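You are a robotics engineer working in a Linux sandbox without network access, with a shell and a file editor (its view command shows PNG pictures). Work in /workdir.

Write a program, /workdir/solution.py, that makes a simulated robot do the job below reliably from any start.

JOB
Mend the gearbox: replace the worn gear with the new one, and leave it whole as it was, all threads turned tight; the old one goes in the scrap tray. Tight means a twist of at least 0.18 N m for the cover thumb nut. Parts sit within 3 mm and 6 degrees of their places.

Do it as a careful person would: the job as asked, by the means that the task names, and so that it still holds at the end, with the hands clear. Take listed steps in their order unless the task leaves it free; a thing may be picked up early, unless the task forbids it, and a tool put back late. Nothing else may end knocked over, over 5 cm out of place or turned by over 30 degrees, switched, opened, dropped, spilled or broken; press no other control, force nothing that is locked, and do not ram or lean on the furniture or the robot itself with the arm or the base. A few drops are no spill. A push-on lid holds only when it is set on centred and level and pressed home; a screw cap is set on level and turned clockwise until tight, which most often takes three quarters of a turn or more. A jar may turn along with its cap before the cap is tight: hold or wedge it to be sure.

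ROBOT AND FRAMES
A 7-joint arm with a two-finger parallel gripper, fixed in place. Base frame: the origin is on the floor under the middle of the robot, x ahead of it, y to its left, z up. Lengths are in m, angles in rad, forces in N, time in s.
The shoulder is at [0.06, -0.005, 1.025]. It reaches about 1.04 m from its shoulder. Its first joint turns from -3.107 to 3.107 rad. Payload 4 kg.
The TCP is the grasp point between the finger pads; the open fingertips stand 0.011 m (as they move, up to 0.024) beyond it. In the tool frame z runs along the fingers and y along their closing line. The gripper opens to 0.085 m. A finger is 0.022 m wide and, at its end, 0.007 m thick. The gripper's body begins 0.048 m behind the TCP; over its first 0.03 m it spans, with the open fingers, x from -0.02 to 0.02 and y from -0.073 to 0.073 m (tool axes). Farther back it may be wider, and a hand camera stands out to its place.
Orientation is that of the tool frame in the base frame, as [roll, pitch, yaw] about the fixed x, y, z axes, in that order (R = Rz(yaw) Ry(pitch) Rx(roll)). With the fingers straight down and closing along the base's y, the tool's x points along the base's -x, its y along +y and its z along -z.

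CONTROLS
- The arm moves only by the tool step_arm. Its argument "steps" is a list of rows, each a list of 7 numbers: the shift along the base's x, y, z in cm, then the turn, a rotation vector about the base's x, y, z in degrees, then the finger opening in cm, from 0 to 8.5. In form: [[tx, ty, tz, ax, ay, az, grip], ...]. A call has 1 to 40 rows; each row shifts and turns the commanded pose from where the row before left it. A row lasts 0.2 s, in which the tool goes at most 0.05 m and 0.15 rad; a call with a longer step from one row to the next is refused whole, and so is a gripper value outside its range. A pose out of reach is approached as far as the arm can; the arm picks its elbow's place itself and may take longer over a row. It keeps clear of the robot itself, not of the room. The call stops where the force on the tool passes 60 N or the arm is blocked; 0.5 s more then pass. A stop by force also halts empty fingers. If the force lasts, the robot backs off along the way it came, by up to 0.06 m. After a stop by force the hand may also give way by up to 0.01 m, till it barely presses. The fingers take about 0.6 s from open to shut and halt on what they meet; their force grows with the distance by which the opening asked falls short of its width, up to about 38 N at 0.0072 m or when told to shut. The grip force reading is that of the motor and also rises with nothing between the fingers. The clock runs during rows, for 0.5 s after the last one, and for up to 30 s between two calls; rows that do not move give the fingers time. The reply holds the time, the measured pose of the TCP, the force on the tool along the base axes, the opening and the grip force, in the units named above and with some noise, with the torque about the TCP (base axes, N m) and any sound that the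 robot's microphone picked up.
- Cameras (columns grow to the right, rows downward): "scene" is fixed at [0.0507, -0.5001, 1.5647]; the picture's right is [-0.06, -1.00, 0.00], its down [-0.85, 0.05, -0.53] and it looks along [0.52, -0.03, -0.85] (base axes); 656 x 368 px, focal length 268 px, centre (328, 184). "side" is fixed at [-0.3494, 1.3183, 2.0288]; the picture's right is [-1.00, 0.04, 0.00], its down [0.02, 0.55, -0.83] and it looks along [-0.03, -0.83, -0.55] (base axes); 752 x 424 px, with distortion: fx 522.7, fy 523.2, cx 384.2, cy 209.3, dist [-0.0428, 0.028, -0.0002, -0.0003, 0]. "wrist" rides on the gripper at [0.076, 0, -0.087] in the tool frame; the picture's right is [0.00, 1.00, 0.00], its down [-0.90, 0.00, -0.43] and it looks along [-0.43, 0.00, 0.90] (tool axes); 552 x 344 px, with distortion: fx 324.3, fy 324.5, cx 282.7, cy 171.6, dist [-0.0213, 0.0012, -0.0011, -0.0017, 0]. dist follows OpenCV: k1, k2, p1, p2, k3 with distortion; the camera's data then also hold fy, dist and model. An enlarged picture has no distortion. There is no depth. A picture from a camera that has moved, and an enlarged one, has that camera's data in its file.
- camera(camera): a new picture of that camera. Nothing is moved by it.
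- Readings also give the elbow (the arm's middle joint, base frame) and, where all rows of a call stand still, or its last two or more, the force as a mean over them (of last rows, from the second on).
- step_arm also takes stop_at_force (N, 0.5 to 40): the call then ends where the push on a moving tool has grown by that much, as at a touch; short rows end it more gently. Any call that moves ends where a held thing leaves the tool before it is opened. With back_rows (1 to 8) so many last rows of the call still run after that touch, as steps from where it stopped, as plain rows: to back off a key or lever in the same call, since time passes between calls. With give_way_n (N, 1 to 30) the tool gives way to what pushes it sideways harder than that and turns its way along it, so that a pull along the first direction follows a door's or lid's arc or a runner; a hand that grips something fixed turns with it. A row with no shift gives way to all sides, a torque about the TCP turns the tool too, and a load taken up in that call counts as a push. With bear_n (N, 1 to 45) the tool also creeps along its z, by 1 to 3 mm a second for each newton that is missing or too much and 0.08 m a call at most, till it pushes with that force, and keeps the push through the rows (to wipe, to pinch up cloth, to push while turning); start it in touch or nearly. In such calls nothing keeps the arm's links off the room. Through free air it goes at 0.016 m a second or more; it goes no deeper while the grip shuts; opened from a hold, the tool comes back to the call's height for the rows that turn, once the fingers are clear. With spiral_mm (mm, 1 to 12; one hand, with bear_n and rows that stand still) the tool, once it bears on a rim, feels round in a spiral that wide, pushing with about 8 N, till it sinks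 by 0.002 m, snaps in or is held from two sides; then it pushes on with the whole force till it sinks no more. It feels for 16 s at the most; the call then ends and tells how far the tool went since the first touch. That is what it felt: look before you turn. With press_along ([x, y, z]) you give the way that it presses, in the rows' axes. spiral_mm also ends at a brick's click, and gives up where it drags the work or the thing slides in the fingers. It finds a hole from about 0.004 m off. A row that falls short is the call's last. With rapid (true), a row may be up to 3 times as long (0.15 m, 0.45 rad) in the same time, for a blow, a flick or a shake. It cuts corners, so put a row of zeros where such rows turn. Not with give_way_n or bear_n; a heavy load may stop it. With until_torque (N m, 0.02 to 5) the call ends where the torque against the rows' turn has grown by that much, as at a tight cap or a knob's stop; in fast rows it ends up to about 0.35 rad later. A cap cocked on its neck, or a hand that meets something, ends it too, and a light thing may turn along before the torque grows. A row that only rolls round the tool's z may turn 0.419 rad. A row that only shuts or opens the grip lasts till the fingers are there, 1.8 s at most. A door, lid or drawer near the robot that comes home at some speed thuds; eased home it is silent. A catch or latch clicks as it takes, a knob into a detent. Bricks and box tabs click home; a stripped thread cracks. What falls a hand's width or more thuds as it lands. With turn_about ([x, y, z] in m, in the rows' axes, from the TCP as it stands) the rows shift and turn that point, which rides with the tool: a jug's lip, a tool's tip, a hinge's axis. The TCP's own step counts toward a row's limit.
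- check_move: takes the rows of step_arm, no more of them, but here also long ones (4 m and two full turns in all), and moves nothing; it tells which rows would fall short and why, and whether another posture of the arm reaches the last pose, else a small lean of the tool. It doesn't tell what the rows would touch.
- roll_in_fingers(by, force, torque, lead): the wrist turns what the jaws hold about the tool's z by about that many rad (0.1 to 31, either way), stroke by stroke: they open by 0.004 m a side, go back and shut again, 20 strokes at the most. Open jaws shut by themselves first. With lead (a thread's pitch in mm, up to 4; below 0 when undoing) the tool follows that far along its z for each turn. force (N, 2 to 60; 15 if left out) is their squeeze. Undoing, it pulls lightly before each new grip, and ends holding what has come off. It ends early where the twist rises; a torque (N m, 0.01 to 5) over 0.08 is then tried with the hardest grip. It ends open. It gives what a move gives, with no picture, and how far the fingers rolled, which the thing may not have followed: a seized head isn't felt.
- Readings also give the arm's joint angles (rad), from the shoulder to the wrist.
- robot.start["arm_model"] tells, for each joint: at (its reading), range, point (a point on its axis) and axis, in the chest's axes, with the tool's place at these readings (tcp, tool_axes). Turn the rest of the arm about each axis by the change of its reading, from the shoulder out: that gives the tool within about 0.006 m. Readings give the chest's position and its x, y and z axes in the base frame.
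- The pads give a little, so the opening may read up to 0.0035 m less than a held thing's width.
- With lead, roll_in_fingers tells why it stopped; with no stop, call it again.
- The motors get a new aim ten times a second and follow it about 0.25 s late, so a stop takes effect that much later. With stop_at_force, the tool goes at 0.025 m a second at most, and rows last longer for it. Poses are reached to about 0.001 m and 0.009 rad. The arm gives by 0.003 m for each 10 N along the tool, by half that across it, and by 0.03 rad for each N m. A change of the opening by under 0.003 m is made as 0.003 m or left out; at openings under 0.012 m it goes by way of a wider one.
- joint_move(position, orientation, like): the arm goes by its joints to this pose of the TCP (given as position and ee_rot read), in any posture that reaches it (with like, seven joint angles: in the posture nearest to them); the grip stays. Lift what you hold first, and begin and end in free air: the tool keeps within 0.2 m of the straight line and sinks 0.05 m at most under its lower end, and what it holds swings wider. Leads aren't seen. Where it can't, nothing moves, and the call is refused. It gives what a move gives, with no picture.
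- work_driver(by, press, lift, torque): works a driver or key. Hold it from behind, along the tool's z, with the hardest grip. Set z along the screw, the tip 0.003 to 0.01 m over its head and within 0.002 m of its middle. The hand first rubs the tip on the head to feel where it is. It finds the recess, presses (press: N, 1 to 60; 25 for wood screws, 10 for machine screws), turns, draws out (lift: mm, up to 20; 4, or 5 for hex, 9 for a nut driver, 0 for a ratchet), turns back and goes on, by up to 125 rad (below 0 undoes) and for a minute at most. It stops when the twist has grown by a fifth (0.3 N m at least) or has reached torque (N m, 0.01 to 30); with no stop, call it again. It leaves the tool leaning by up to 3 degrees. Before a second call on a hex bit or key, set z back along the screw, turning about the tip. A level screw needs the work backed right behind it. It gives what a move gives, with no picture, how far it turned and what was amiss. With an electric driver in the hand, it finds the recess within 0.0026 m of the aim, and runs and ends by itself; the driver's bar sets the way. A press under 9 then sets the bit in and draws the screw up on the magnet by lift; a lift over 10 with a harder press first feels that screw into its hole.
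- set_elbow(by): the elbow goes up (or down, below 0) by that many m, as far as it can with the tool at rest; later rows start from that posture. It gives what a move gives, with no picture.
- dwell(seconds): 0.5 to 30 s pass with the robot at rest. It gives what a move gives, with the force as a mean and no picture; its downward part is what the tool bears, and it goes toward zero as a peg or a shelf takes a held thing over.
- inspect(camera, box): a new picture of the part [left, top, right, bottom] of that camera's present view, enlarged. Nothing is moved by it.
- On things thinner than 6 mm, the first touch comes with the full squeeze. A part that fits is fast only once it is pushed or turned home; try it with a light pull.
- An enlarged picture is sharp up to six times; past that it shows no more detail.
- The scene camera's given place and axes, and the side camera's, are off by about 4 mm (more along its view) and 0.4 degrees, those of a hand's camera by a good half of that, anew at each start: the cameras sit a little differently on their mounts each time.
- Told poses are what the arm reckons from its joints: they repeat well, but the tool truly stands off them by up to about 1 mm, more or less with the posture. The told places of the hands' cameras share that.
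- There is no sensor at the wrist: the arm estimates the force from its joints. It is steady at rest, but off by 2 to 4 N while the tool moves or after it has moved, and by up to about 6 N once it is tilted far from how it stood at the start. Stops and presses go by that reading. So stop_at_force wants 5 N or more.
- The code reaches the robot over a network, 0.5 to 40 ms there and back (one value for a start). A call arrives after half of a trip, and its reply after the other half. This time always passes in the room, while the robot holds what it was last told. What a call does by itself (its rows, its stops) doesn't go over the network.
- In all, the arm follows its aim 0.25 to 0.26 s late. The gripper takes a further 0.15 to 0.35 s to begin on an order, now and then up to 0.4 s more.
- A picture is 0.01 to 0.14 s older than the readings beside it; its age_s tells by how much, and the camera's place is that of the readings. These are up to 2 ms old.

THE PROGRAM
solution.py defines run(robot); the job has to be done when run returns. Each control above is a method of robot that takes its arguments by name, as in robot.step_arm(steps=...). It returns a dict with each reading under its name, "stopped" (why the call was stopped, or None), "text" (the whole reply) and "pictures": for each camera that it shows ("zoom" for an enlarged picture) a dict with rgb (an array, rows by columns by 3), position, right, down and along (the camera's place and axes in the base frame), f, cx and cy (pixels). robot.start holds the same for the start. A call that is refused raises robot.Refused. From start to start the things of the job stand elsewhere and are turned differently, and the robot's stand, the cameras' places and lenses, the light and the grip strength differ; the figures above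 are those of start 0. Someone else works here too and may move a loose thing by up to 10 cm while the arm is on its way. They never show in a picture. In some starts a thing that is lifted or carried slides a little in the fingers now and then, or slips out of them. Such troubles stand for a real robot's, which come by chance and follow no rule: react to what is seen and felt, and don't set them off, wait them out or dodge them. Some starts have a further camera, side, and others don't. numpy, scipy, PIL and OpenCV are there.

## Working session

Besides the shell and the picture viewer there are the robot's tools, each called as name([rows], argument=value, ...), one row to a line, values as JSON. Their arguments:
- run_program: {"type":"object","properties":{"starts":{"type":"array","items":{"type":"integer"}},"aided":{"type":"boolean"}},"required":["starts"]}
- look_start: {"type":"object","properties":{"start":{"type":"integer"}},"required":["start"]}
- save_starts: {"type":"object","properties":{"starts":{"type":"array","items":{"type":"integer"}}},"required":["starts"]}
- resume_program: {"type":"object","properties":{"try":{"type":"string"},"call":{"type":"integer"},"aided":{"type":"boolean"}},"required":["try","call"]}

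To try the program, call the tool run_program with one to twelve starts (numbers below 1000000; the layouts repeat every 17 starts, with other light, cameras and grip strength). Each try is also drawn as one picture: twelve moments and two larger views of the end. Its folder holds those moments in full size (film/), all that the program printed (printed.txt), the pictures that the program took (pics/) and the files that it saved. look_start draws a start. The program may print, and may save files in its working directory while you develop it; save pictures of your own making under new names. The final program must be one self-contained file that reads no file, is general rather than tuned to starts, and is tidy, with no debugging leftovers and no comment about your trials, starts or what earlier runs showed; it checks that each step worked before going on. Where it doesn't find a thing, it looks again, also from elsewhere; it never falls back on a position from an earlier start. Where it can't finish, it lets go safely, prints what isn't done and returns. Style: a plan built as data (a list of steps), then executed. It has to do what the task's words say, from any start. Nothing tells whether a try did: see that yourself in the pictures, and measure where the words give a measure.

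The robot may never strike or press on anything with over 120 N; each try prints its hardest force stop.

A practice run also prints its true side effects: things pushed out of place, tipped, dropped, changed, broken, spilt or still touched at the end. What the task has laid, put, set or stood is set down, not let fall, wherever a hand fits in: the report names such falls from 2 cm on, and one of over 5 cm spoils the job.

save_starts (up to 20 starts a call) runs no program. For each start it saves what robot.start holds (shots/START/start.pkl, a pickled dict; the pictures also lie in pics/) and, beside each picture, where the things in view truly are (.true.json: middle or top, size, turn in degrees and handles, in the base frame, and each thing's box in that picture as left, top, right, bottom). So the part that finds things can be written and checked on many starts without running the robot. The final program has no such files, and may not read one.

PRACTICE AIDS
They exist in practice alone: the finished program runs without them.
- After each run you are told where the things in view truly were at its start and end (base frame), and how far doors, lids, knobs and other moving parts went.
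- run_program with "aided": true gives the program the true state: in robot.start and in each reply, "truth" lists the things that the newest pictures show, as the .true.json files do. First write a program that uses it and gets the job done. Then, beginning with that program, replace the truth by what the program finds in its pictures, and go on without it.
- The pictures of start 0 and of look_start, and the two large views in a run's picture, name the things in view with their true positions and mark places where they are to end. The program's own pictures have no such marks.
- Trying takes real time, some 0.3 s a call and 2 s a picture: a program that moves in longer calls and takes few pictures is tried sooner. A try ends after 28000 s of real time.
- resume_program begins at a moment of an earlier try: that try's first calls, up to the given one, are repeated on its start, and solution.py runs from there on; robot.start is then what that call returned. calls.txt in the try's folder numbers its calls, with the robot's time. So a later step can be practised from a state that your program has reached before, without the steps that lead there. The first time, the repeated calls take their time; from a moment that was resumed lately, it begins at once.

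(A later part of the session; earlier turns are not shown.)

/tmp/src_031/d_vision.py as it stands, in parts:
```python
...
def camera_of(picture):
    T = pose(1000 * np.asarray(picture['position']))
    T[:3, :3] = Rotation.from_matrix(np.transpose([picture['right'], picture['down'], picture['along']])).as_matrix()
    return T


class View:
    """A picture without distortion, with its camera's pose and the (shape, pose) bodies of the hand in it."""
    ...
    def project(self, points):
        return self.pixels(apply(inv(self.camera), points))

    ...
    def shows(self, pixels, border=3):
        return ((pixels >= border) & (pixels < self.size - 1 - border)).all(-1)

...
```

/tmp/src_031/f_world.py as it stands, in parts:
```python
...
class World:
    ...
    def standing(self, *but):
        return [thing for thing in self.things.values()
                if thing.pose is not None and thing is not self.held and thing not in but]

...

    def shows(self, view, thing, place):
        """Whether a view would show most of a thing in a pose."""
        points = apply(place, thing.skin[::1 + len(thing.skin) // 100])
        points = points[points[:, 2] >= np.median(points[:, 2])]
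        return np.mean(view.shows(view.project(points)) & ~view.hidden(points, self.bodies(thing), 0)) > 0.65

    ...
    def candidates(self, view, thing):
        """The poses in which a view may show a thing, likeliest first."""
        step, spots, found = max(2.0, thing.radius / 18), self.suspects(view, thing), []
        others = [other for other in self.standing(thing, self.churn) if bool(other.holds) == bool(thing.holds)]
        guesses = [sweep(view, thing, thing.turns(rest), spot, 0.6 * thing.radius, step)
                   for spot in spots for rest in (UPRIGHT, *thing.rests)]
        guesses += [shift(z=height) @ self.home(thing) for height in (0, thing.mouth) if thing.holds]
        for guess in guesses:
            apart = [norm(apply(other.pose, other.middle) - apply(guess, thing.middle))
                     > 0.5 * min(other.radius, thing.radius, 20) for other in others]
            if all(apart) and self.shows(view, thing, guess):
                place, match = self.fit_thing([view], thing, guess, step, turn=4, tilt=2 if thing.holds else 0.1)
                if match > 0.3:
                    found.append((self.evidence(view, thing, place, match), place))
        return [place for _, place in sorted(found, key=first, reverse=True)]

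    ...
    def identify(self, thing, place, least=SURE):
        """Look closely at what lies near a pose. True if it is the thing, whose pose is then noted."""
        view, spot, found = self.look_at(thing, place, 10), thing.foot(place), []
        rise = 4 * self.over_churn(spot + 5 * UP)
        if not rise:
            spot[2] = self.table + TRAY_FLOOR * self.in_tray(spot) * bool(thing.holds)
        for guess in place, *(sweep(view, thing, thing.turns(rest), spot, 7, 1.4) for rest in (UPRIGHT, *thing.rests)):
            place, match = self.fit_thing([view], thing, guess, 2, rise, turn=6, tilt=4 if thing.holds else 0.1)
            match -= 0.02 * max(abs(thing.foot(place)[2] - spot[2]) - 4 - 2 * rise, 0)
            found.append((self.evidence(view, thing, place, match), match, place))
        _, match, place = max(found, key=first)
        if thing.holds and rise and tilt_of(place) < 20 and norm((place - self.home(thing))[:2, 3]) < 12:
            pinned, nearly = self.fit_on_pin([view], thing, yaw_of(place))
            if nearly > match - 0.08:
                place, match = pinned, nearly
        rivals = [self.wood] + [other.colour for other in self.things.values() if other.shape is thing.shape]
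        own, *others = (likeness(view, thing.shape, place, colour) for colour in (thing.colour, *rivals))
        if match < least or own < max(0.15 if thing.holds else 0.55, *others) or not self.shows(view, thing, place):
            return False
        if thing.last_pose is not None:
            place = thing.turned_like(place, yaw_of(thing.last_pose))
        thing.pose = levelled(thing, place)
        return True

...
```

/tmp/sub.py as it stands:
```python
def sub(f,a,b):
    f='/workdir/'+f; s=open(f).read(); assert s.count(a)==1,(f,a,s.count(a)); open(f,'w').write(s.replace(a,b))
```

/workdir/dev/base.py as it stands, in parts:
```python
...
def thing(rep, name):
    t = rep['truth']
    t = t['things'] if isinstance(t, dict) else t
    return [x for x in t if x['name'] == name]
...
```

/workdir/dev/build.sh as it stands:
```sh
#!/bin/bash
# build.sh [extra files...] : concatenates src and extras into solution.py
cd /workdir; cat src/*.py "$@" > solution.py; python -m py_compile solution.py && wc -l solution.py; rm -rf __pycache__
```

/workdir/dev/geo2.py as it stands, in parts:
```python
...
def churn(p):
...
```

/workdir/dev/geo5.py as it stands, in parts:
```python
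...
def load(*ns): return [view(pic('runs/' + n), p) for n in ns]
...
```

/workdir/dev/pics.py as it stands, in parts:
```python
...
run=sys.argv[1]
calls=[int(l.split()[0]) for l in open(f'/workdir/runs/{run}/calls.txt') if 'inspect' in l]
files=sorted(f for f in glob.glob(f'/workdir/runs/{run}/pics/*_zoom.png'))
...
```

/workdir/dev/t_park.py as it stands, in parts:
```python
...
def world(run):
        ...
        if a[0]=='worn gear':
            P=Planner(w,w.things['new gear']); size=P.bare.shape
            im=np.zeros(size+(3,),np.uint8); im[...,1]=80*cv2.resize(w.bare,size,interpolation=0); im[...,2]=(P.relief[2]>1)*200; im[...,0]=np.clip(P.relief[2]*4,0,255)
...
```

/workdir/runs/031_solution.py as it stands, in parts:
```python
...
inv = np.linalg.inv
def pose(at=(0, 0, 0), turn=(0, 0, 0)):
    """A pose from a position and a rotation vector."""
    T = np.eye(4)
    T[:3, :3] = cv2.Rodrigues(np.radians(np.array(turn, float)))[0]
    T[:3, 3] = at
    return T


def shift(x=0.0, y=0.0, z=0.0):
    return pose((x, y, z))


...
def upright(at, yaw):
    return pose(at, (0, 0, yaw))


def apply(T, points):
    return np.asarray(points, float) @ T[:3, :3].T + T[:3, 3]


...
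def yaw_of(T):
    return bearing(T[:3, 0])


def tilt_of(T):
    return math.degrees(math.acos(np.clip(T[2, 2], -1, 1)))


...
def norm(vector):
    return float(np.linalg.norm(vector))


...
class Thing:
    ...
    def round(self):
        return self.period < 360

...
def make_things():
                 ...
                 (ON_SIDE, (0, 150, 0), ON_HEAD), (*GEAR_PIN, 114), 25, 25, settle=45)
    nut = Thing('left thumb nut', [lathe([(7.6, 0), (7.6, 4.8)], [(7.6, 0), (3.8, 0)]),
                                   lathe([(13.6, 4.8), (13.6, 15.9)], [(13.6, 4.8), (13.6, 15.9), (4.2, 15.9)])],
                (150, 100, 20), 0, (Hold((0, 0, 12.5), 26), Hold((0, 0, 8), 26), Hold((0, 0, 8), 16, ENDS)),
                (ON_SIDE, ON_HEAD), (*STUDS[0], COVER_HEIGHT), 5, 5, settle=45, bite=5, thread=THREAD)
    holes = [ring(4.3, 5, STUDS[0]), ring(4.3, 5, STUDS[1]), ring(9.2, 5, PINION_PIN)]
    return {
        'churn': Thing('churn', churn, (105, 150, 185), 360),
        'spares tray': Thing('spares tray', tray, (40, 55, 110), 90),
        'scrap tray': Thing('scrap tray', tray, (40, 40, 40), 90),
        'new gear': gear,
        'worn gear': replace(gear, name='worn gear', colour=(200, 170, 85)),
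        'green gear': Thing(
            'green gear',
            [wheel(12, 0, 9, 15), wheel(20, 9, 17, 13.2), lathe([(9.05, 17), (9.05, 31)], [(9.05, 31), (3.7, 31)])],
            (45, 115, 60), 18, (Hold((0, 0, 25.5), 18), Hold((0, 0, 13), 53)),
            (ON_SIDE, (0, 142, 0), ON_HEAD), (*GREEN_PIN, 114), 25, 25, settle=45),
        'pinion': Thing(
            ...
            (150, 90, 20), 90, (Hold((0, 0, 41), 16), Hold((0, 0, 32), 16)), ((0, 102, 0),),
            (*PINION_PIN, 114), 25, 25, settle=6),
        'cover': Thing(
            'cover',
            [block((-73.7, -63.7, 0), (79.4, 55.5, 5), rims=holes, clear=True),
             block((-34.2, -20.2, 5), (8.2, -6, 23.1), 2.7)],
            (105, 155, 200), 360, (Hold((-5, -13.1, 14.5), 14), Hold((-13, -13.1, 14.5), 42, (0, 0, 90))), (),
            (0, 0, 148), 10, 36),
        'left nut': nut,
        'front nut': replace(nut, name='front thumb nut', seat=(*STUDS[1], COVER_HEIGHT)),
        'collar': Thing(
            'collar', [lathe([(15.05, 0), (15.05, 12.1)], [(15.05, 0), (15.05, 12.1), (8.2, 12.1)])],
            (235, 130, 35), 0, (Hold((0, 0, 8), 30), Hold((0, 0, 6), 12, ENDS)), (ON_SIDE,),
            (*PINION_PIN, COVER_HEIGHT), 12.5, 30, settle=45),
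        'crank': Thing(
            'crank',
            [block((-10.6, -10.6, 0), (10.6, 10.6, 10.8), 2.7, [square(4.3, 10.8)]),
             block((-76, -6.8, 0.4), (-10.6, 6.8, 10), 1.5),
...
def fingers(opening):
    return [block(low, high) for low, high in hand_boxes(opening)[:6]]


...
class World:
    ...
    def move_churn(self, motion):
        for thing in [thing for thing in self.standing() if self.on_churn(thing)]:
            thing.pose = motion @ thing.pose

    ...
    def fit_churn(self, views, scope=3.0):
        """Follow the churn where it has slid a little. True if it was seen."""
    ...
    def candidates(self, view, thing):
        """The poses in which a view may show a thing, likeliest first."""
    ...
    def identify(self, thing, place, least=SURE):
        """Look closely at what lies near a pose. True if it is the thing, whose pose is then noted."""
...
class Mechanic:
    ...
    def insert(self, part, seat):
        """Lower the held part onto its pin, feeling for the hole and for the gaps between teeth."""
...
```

View /tmp/a.png

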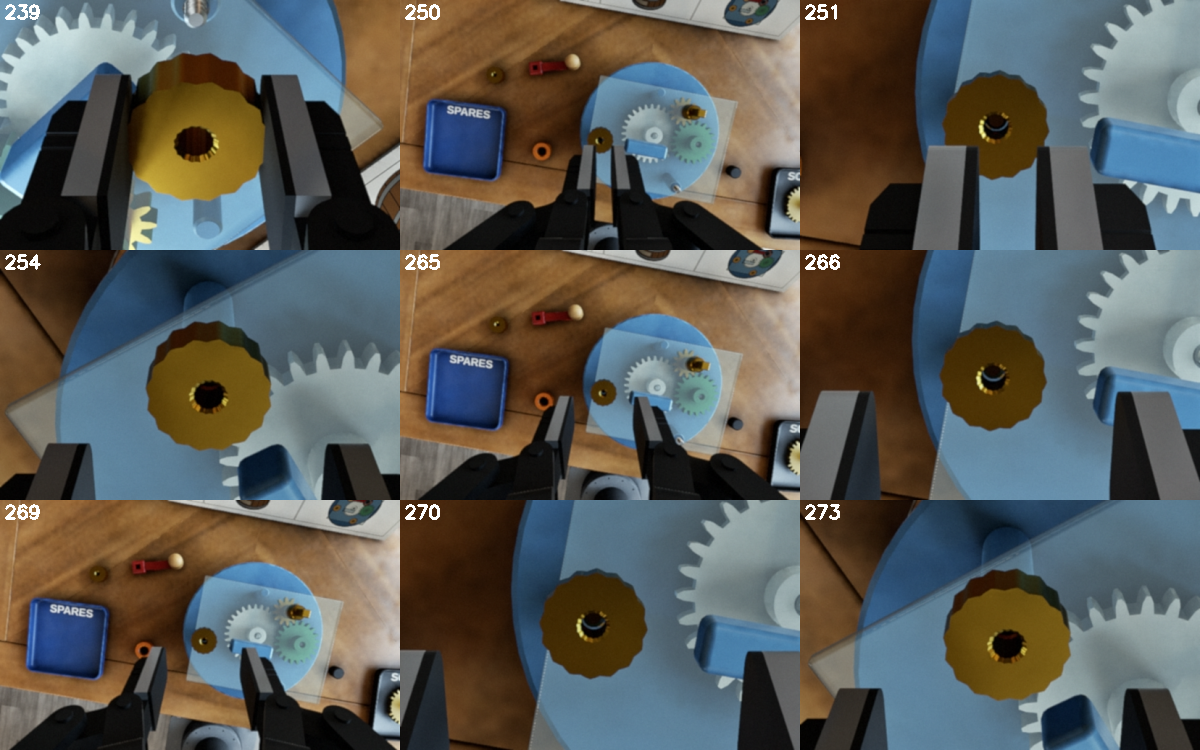

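```bash
cd /workdir; sed -n 1,110p src/d_vision.py; cat dev/replay.py | head -50; python - <<'EOF'
import glob
f=sorted(glob.glob('/workdir/runs/031_start1028/pics/*_zoom.json'))
print(open(f[5]).read()[:700])
EOF
```

```text
# ---------------------------------------------------------------- fitting shapes to pictures

EDGE_CONTRAST = 0.04
DIRECTIONS = 8


def tone_of(rgb):
    return np.log(np.asarray(rgb, np.float32) + 25)


def hue_of(tone):
    """Red and blue against green, which shade and shine change but little."""
    return tone[..., ::2] - tone[..., 1:2]


def edge_strength(slope):
    return slope ** 2 / (slope ** 2 + EDGE_CONTRAST ** 2)


def camera_of(picture):
    T = pose(1000 * np.asarray(picture['position']))
    T[:3, :3] = Rotation.from_matrix(np.transpose([picture['right'], picture['down'], picture['along']])).as_matrix()
    return T


class View:
    """A picture without distortion, with its camera's pose and the (shape, pose) bodies of the hand in it."""

    def __init__(self, picture, camera, hand=(), longest_f=np.inf):
        self.camera, self.hand, self.f = camera, hand, min(float(picture['f']), longest_f)
        shrink = self.f / picture['f']
        rgb = cv2.resize(picture['rgb'].astype(np.float32), None, fx=shrink, fy=shrink, interpolation=cv2.INTER_AREA)
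        self.centre = shrink * np.array([picture['cx'], picture['cy']]) - 0.5
        self.size = np.array(rgb.shape[1::-1])
        self.rgb = cv2.GaussianBlur(rgb, (0, 0), 0.9)
        self.tone = tone_of(self.rgb)
        self.ridge_maps = {}

    def pixels(self, points):
        """Where points of the camera's own frame show."""
        return self.centre + self.f * points[..., :2] / np.maximum(points[..., 2:], 1.0)

    def project(self, points):
        return self.pixels(apply(inv(self.camera), points))

    def rays(self, pixels):
        return np.c_[(pixels - self.centre) / self.f, np.ones(len(pixels))] @ self.camera[:3, :3].T

    def normals(self, points, directions):
        along = self.project(points + 0.1 * directions) - self.project(points)
        return along[:, ::-1] * (1, -1) / (np.linalg.norm(along, axis=1, keepdims=True) + 1e-9)

    def scale(self, point):
        """Pixels per mm at a point."""
        return self.f / max(norm(point - self.camera[:3, 3]), 50)

    def shows(self, pixels, border=3):
        return ((pixels >= border) & (pixels < self.size - 1 - border)).all(-1)

    def colours(self, pixels):
        pixels = np.asarray(pixels, np.float32)
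        return cv2.remap(self.rgb, pixels[..., 0], pixels[..., 1], cv2.INTER_LINEAR, borderMode=cv2.BORDER_REPLICATE)

    def tones(self, pixels):
        return tone_of(self.colours(pixels))

    def hidden(self, points, bodies, margin=0.8):
        """Which points lie behind the hand or behind one of the (shape, pose) bodies."""
        hidden = np.zeros(len(points), bool)
        for shape, place in [*self.hand, *bodies]:
            back = inv(place)
            local, eye = apply(back, points), apply(back, self.camera[:3, 3])
            for solid in shape:
                if not solid.clear:
                    hidden |= solid.hides(local, eye, margin)
        return hidden

    def ridges(self, tolerance):
        """For each direction of the normal, a map of how strong an edge lies within so many pixels."""
        if tolerance not in self.ridge_maps:
            dx, dy = (cv2.Sobel(self.tone, cv2.CV_32F, *order, scale=1 / 8) for order in ((1, 0), (0, 1)))
            xx, xy, yy = (dx * dx).sum(2), (dx * dy).sum(2), (dy * dy).sum(2)
            slope, angle = np.sqrt(xx + yy), 0.5 * np.arctan2(2 * xy, xx - yy)
            v, u = np.indices(slope.shape, np.float32)
            beside = [cv2.remap(slope, u + side * np.cos(angle), v + side * np.sin(angle), cv2.INTER_LINEAR)
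                      for side in (-1, 1)]
            strength = edge_strength(slope) * (slope >= np.maximum(*beside))
            disc = cv2.getStructuringElement(cv2.MORPH_ELLIPSE, (2 * tolerance + 1,) * 2)
            maps = np.array([cv2.GaussianBlur(cv2.dilate(strength * np.cos(angle - k * np.pi / DIRECTIONS) ** 8, disc),
                                              (0, 0), 0.6 * tolerance) for k in range(DIRECTIONS)])
            maps -= 0.4 * np.roll(maps, DIRECTIONS // 2, 0)
            maps[:, [0, -1]] = maps[:, :, [0, -1]] = 0
            self.ridge_maps[tolerance] = maps
        return self.ridge_maps[tolerance]


def trace(line, step):
    """Evenly spaced points along a closed line, with its direction at each."""
    sides = np.roll(line, -1, 0) - line
    lengths = np.linalg.norm(sides, axis=1)
    ends = np.cumsum(lengths)
    along = np.arange(step / 2, ends[-1], step)
    k = np.searchsorted(ends, along)
    directions = sides[k] / lengths[k, None]
    return line[k] + directions * (along - ends[k] + lengths[k])[:, None], directions


def edges(view, shape, place, others=(), spacing=4.0, hand=True):
    """The points on a shape's edges that a view should show, with the edges' directions, in the shape's frame."""
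    seen = inv(view.camera) @ place
"""replay(run, upto, code): runs the code of that run against its logged replies, stops before call `upto`; gives (G, mechanic, nextview fn)"""
import sys, glob, pickle, types, os, io, contextlib
sys.path.insert(0, '/workdir/dev')
from lib import *
class Stop(BaseException): pass
def load_log(run):
    start, log = pickle.load(open(f'/workdir/runs/{run}/log.pkl', 'rb'))
    pics = iter(sorted(glob.glob(f'/workdir/runs/{run}/pics/*_zoom.png'), key=lambda p: int(os.path.basename(p).split('_')[0])))
    log = [l for l in log if not isinstance(l[2], str)]
    for name, kw, r in log:
        if name == 'inspect': r['pictures']['zoom']['file'] = next(pics)
    return start, log
def with_rgb(r):
    r = dict(r)
    r['pictures'] = {c: dict(p, rgb=cv2.imread(p['file'])[..., ::-1].copy()) for c, p in r['pictures'].items()}
    return r
class Robot:
    class Refused(Exception): pass
    def __init__(s, run, upto): s.start, s.log = load_log(run); s.n, s.upto = 0, upto
    def __getattr__(s, name):
        def call(**kw):
            if s.n >= s.upto or s.n >= len(s.log): raise Stop()
            nm, _, r = s.log[s.n]; s.n += 1
            assert nm == name, (s.n, nm, name)
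            return with_rgb(r)
        return call
def replay(run, upto):
    m = types.ModuleType('sol'); sys.modules['sol'] = m; G = m.__dict__
    src = open(f'/workdir/runs/{run.split("_")[0]}_solution.py').read()
    exec(compile(src, 'sol', 'exec'), G)
    rb = Robot(run, upto); os.chdir('/tmp')
    try:
        with contextlib.redirect_stdout(io.StringIO()): G['run'](rb)
    except Stop: pass
    os.chdir('/workdir'); rb.upto = 10**9
    return G, G['_S']['m'], rb
{"position": [0.4191, -0.3971, 1.0847], "right": [0.5601, -0.8284, -0.0017], "down": [-0.7465, -0.5056, 0.4325], "along": [-0.3591, -0.2411, -0.9016], "f": 711.6, "cx": 273.3, "cy": -25.1, "age_s": 0.029}
```

```bash
cd /workdir; cat > dev/t_twin.py <<'EOF'
"""the search for a lost nut on saved pictures, with the other nut in view"""
import sys; sys.path.insert(0,'/workdir/dev')
from t_park import *
import json
run='031_start1028'
calls=[int(l.split()[0]) for l in open(f'/workdir/runs/{run}/calls.txt') if 'inspect' in l]
files=sorted(glob.glob(f'/workdir/runs/{run}/pics/*_zoom.png'))
def view(n,hand=True):
    f=files[calls.index(n)]; p=json.load(open(f[:-3]+'json')); p['rgb']=cv2.imread(f)[...,::-1].copy()
    cam=camera_of(p); return View(p,cam,[(fingers(8),cam@inv(w.mount))])
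w,arm=world('024_start112')
w.move_churn(upright((353.5,-440.5,w.table),yaw_of(w.churn.pose))@inv(w.churn.pose)); w.map_middle=w.churn.pose[:3,3]
for n in ('cap','crank','collar','front nut','new gear','scrap tray','spares tray'): w.things[n].pose=None
w.wood=np.array([130,80,40.]); w.top[:]=1
v=view(141); print(w.fit_churn([v],8), w.fit_churn([v]), w.churn.pose[:3,3], yaw_of(w.churn.pose))
nut,left=w.things['front nut'],w.things['left nut']
np.set_printoptions(suppress=True,precision=1)
rel=lambda T:(apply(T,nut.middle)-apply(left.pose,nut.middle),round(tilt_of(T)))
z=view(142); w.look_at=lambda *a:z
for c in w.candidates(v,nut)[:8]:
    nut.pose=None
    if z.shows(z.project(apply(c,nut.middle))): print('cand',rel(c),w.identify(nut,c,0.5), nut.pose is not None and rel(nut.pose))
EOF
export OMP_NUM_THREADS=1 OPENBLAS_NUM_THREADS=1; python dev/t_twin.py; sed -n 200,289p src/d_vision.py
```

```text
True True [ 356.84 -439.52  748.23] -134.37808044652283
cand (array([3.3, 6.2, 5.7]), 90) False False
    def sightings(x):
        moved = [(shape, motion(x) @ place) for shape, place in bodies]
        return [(view, *body, [*others, *moved[:k], *moved[k + 1:]]) for view in views for k, body in enumerate(moved)]

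    local = np.vstack([apply(inv(frame) @ place, corners_of(shape)) for shape, place in bodies])
    levers = [np.linalg.norm(np.delete(local, axis, 1), axis=1).max() for axis in range(3)]
    steps = np.array([step] * 3 + [math.degrees(1.3 * step / lever) for lever in levers])
    axes = [size * np.arange(-round(far / size), round(far / size) + 1) for far, size in zip(scope, steps)]
    shifts, turns = grid(*axes[:3]), grid(*axes[3:])
    scores = np.zeros((len(turns), len(shifts)))
    for view, shape, place, in_the_way in sightings(np.zeros(6)):
        points, along = edges(view, shape, place, in_the_way)
        some = slice(None, None, 1 + len(points) // 120)
        for row, turn in zip(scores, turns):
            turned = motion([0, 0, 0, *turn]) @ place
            row += len(points) * support(view, apply(turned, points[some]), along[some] @ turned[:3, :3].T,
                                         shifts @ frame[:3, :3].T, step)
    trials = np.c_[np.tile(shifts, (len(turns), 1)), np.repeat(turns, len(shifts), 0)]
    scores, top, starts = scores.ravel(), abs(scores.max()), []
    while len(starts) < 3 and (not starts or scores.max() > 0.85 * top):
        starts.append(trials[scores.argmax()])
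        scores[(np.abs(trials - starts[-1]) < 1.5 * steps).all(1)] = -np.inf
    if all(abs(start / steps).max() > 0.5 for start in starts):
        starts.append(np.zeros(6))
    x, match = max((refine(sightings, start, spread) for start in starts),
                   key=lambda result: result[1] - 0.01 * min(norm(result[0] / spread) ** 2, 6))
    return motion(x), match


def sweep(view, thing, turns, spot, scope, step):
    """The likeliest pose of a thing that rests, in one of the turns, within scope of a spot."""
    across = step * np.arange(-round(scope / step), round(scope / step) + 1)
    shifts, found = grid(across, across, [0.0]), []
    spacing = max(3.0, 0.1 * thing.radius * view.scale(spot))
    for turn in turns:
        place = thing.resting(turn, spot)
        points, along = edges(view, thing.shape, place, spacing=spacing, hand=False)
        scores = support(view, apply(place, points), along @ place[:3, :3].T, shifts, step)
        found.append((scores.max(), pose(shifts[scores.argmax()]) @ place))
    return max(found, key=first)[1]


def colour_match(tones, colour):
    """How near (0 to 1) tones come to a colour."""
    own = tone_of(colour)
    return np.exp(-0.5 * ((np.linalg.norm(hue_of(tones) - hue_of(own), axis=-1) / 0.3) ** 2
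                          + ((tones - own).mean(-1) / 0.8) ** 2))


def likeness(view, shape, place, colour):
    """How near (0 to 1) what shows of a shape comes to a colour."""
    points = apply(place, [0.6 * corner + 0.4 * solid.middle for solid in shape if not solid.clear
                           for corner in solid.corners[::1 + len(solid.corners) // 24]])
    pixels = view.project(points)[view.shows(view.project(points)) & ~view.hidden(points, ())]
    return float(np.percentile(colour_match(view.tones(pixels[None]), colour), 65)) if len(pixels) else 0.0


def promise(view, thing, known, size):
    """For each pixel, how likely it shows a thing of that size: by its colour and by unexplained edges all round."""
    unexplained = np.ones(view.size[::-1], np.float32)
    for body in known:
        for pixel in view.project(apply(body[1], edges(view, *body, [b for b in known if b is not body], 3)[0])):
            cv2.circle(unexplained, pixel.round().astype(int).tolist(), 2, 0, -1)
    for shape, place in view.hand:
        for solid in shape:
            outline = cv2.convexHull(view.project(apply(place, solid.corners)).astype(np.int32))
            cv2.fillConvexPoly(unexplained, outline, 0)
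            cv2.polylines(unexplained, [outline], True, 0, 9)
    busy = np.array([cv2.GaussianBlur(ridge.clip(0) * unexplained, (0, 0), 0.3 * size) for ridge in view.ridges(1)])
    all_round = np.minimum(busy, np.roll(busy, DIRECTIONS // 2, 0)).mean(0)
    colour = cv2.GaussianBlur(colour_match(view.tone, thing.colour) * unexplained, (0, 0), 0.15 * size)
    return np.sqrt(all_round) * (0.15 + colour)


def blue_discs(view):
    """Where the churn's blue lid may lie: for each large blue patch, the middle of a level disc of the lid's size."""
    hue = hue_of(view.tone)
    found = []
    for blueness in 0.3, 0.15, 0.0:
        mask = ((hue[..., 1] - hue[..., 0] > blueness) & (hue[..., 0] < blueness / -4)).astype(np.uint8)
        mask = cv2.morphologyEx(mask, cv2.MORPH_CLOSE, np.ones((5, 5), np.uint8))
        patches = cv2.findContours(mask, cv2.RETR_EXTERNAL, cv2.CHAIN_APPROX_SIMPLE)[0]
        for patch in sorted(patches, key=cv2.contourArea)[-4:]:
            rays = view.rays(patch[:, 0].astype(float))
            if cv2.contourArea(patch) > 300 and rays[:, 2].max() < -0.2:
                (x, y), radius = cv2.minEnclosingCircle((1000 * rays[:, :2] / -rays[:, 2:]).astype(np.float32))
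                found.append(view.camera[:3, 3] + np.array([x, y, -1000]) * LID_RADIUS / radius)
    return found
```

```bash
cd /workdir; grep -n "self.shows(\|world.shows(" src/*.py; python - <<'EOF'
import sys; sys.path.insert(0,'/tmp')
from sub import sub
sub('src/f_world.py','''    def shows(self, view, thing, place):
        """Whether a view would show most of a thing in a pose."""
        points =''','''    def is_taken(self, thing, place):
        """Whether a thing in a pose would be where another of its kind is known to be."""
        return any(norm(apply(other.pose, other.middle) - apply(place, thing.middle))
                   < min(other.radius, thing.radius, 20) * (0.9 if other.shape is thing.shape else 0.5)
                   for other in self.standing(thing, self.churn) if bool(other.holds) == bool(thing.holds))

    def can_show(self, view, thing, place):
        """Whether there is room for a thing in a pose, and a view would show most of it there."""
        if self.is_taken(thing, place):
            return False
        points =''')
sub('src/f_world.py','''        others = [other for other in self.standing(thing, self.churn) if bool(other.holds) == bool(thing.holds)]
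''','')
sub('src/f_world.py','''            apart = [norm(apply(other.pose, other.middle) - apply(guess, thing.middle))
                     > 0.5 * min(other.radius, thing.radius, 20) for other in others]
            if all(apart) and self.shows(view, thing, guess):''','''            if self.can_show(view, thing, guess):''')
sub('src/f_world.py','''        if match < least or own < max(0.15 if thing.holds else 0.55, *others) or not self.shows(view, thing, place):''','''        if match < least or own < max(0.15 if thing.holds else 0.55, *others) or not self.can_show(view, thing, place):''')
EOF
cat >> dev/t_twin.py <<'EOF'
import itertools
res=[]
for dx,dy,dz in itertools.product((-5,5),(-5,5),(0,4,8)):
    nut.pose=None
    ok=w.identify(nut,shift(dx,dy,dz)@left.pose,0.5); res.append(rel(nut.pose)[0].round().tolist() if ok else '-')
print('with check',res)
w.is_taken=lambda *a:False; res=[]
for dx,dy,dz in itertools.product((-5,5),(-5,5),(0,4,8)):
    nut.pose=None
    ok=w.identify(nut,shift(dx,dy,dz)@left.pose,0.5); res.append(rel(nut.pose)[0].round().tolist() if ok else '-')
print('without',res)
EOF
export OMP_NUM_THREADS=1 OPENBLAS_NUM_THREADS=1; python dev/t_twin.py; awk 'length>120' src/*.py
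```

```text
src/f_world.py:304:            if all(apart) and self.shows(view, thing, guess):
src/f_world.py:338:        if match < least or own < max(0.15 if thing.holds else 0.55, *others) or not self.shows(view, thing, place):
True True [ 356.84 -439.52  748.23] -134.37808044652283
with check ['-', '-', '-', '-', '-', '-', '-', '-', '-', '-', '-', '-']
without [[-2.0, -3.0, 6.0], [-3.0, -3.0, 6.0], [-3.0, -4.0, 6.0], '-', [-2.0, -2.0, 4.0], [-2.0, -2.0, 9.0], [-1.0, -0.0, 1.0], [-2.0, -2.0, 4.0], [-3.0, -3.0, 6.0], '-', [-2.0, -2.0, 4.0], [-2.0, -2.0, 9.0]]
```

```bash
cd /workdir; dev/build.sh; cp solution.py runs/032_solution.py; rm -rf /tmp/src_032; cp -r src /tmp/src_032; diff runs/031_solution.py solution.py | grep -c '^[<>]'
```

```text
2016 solution.py
19
```

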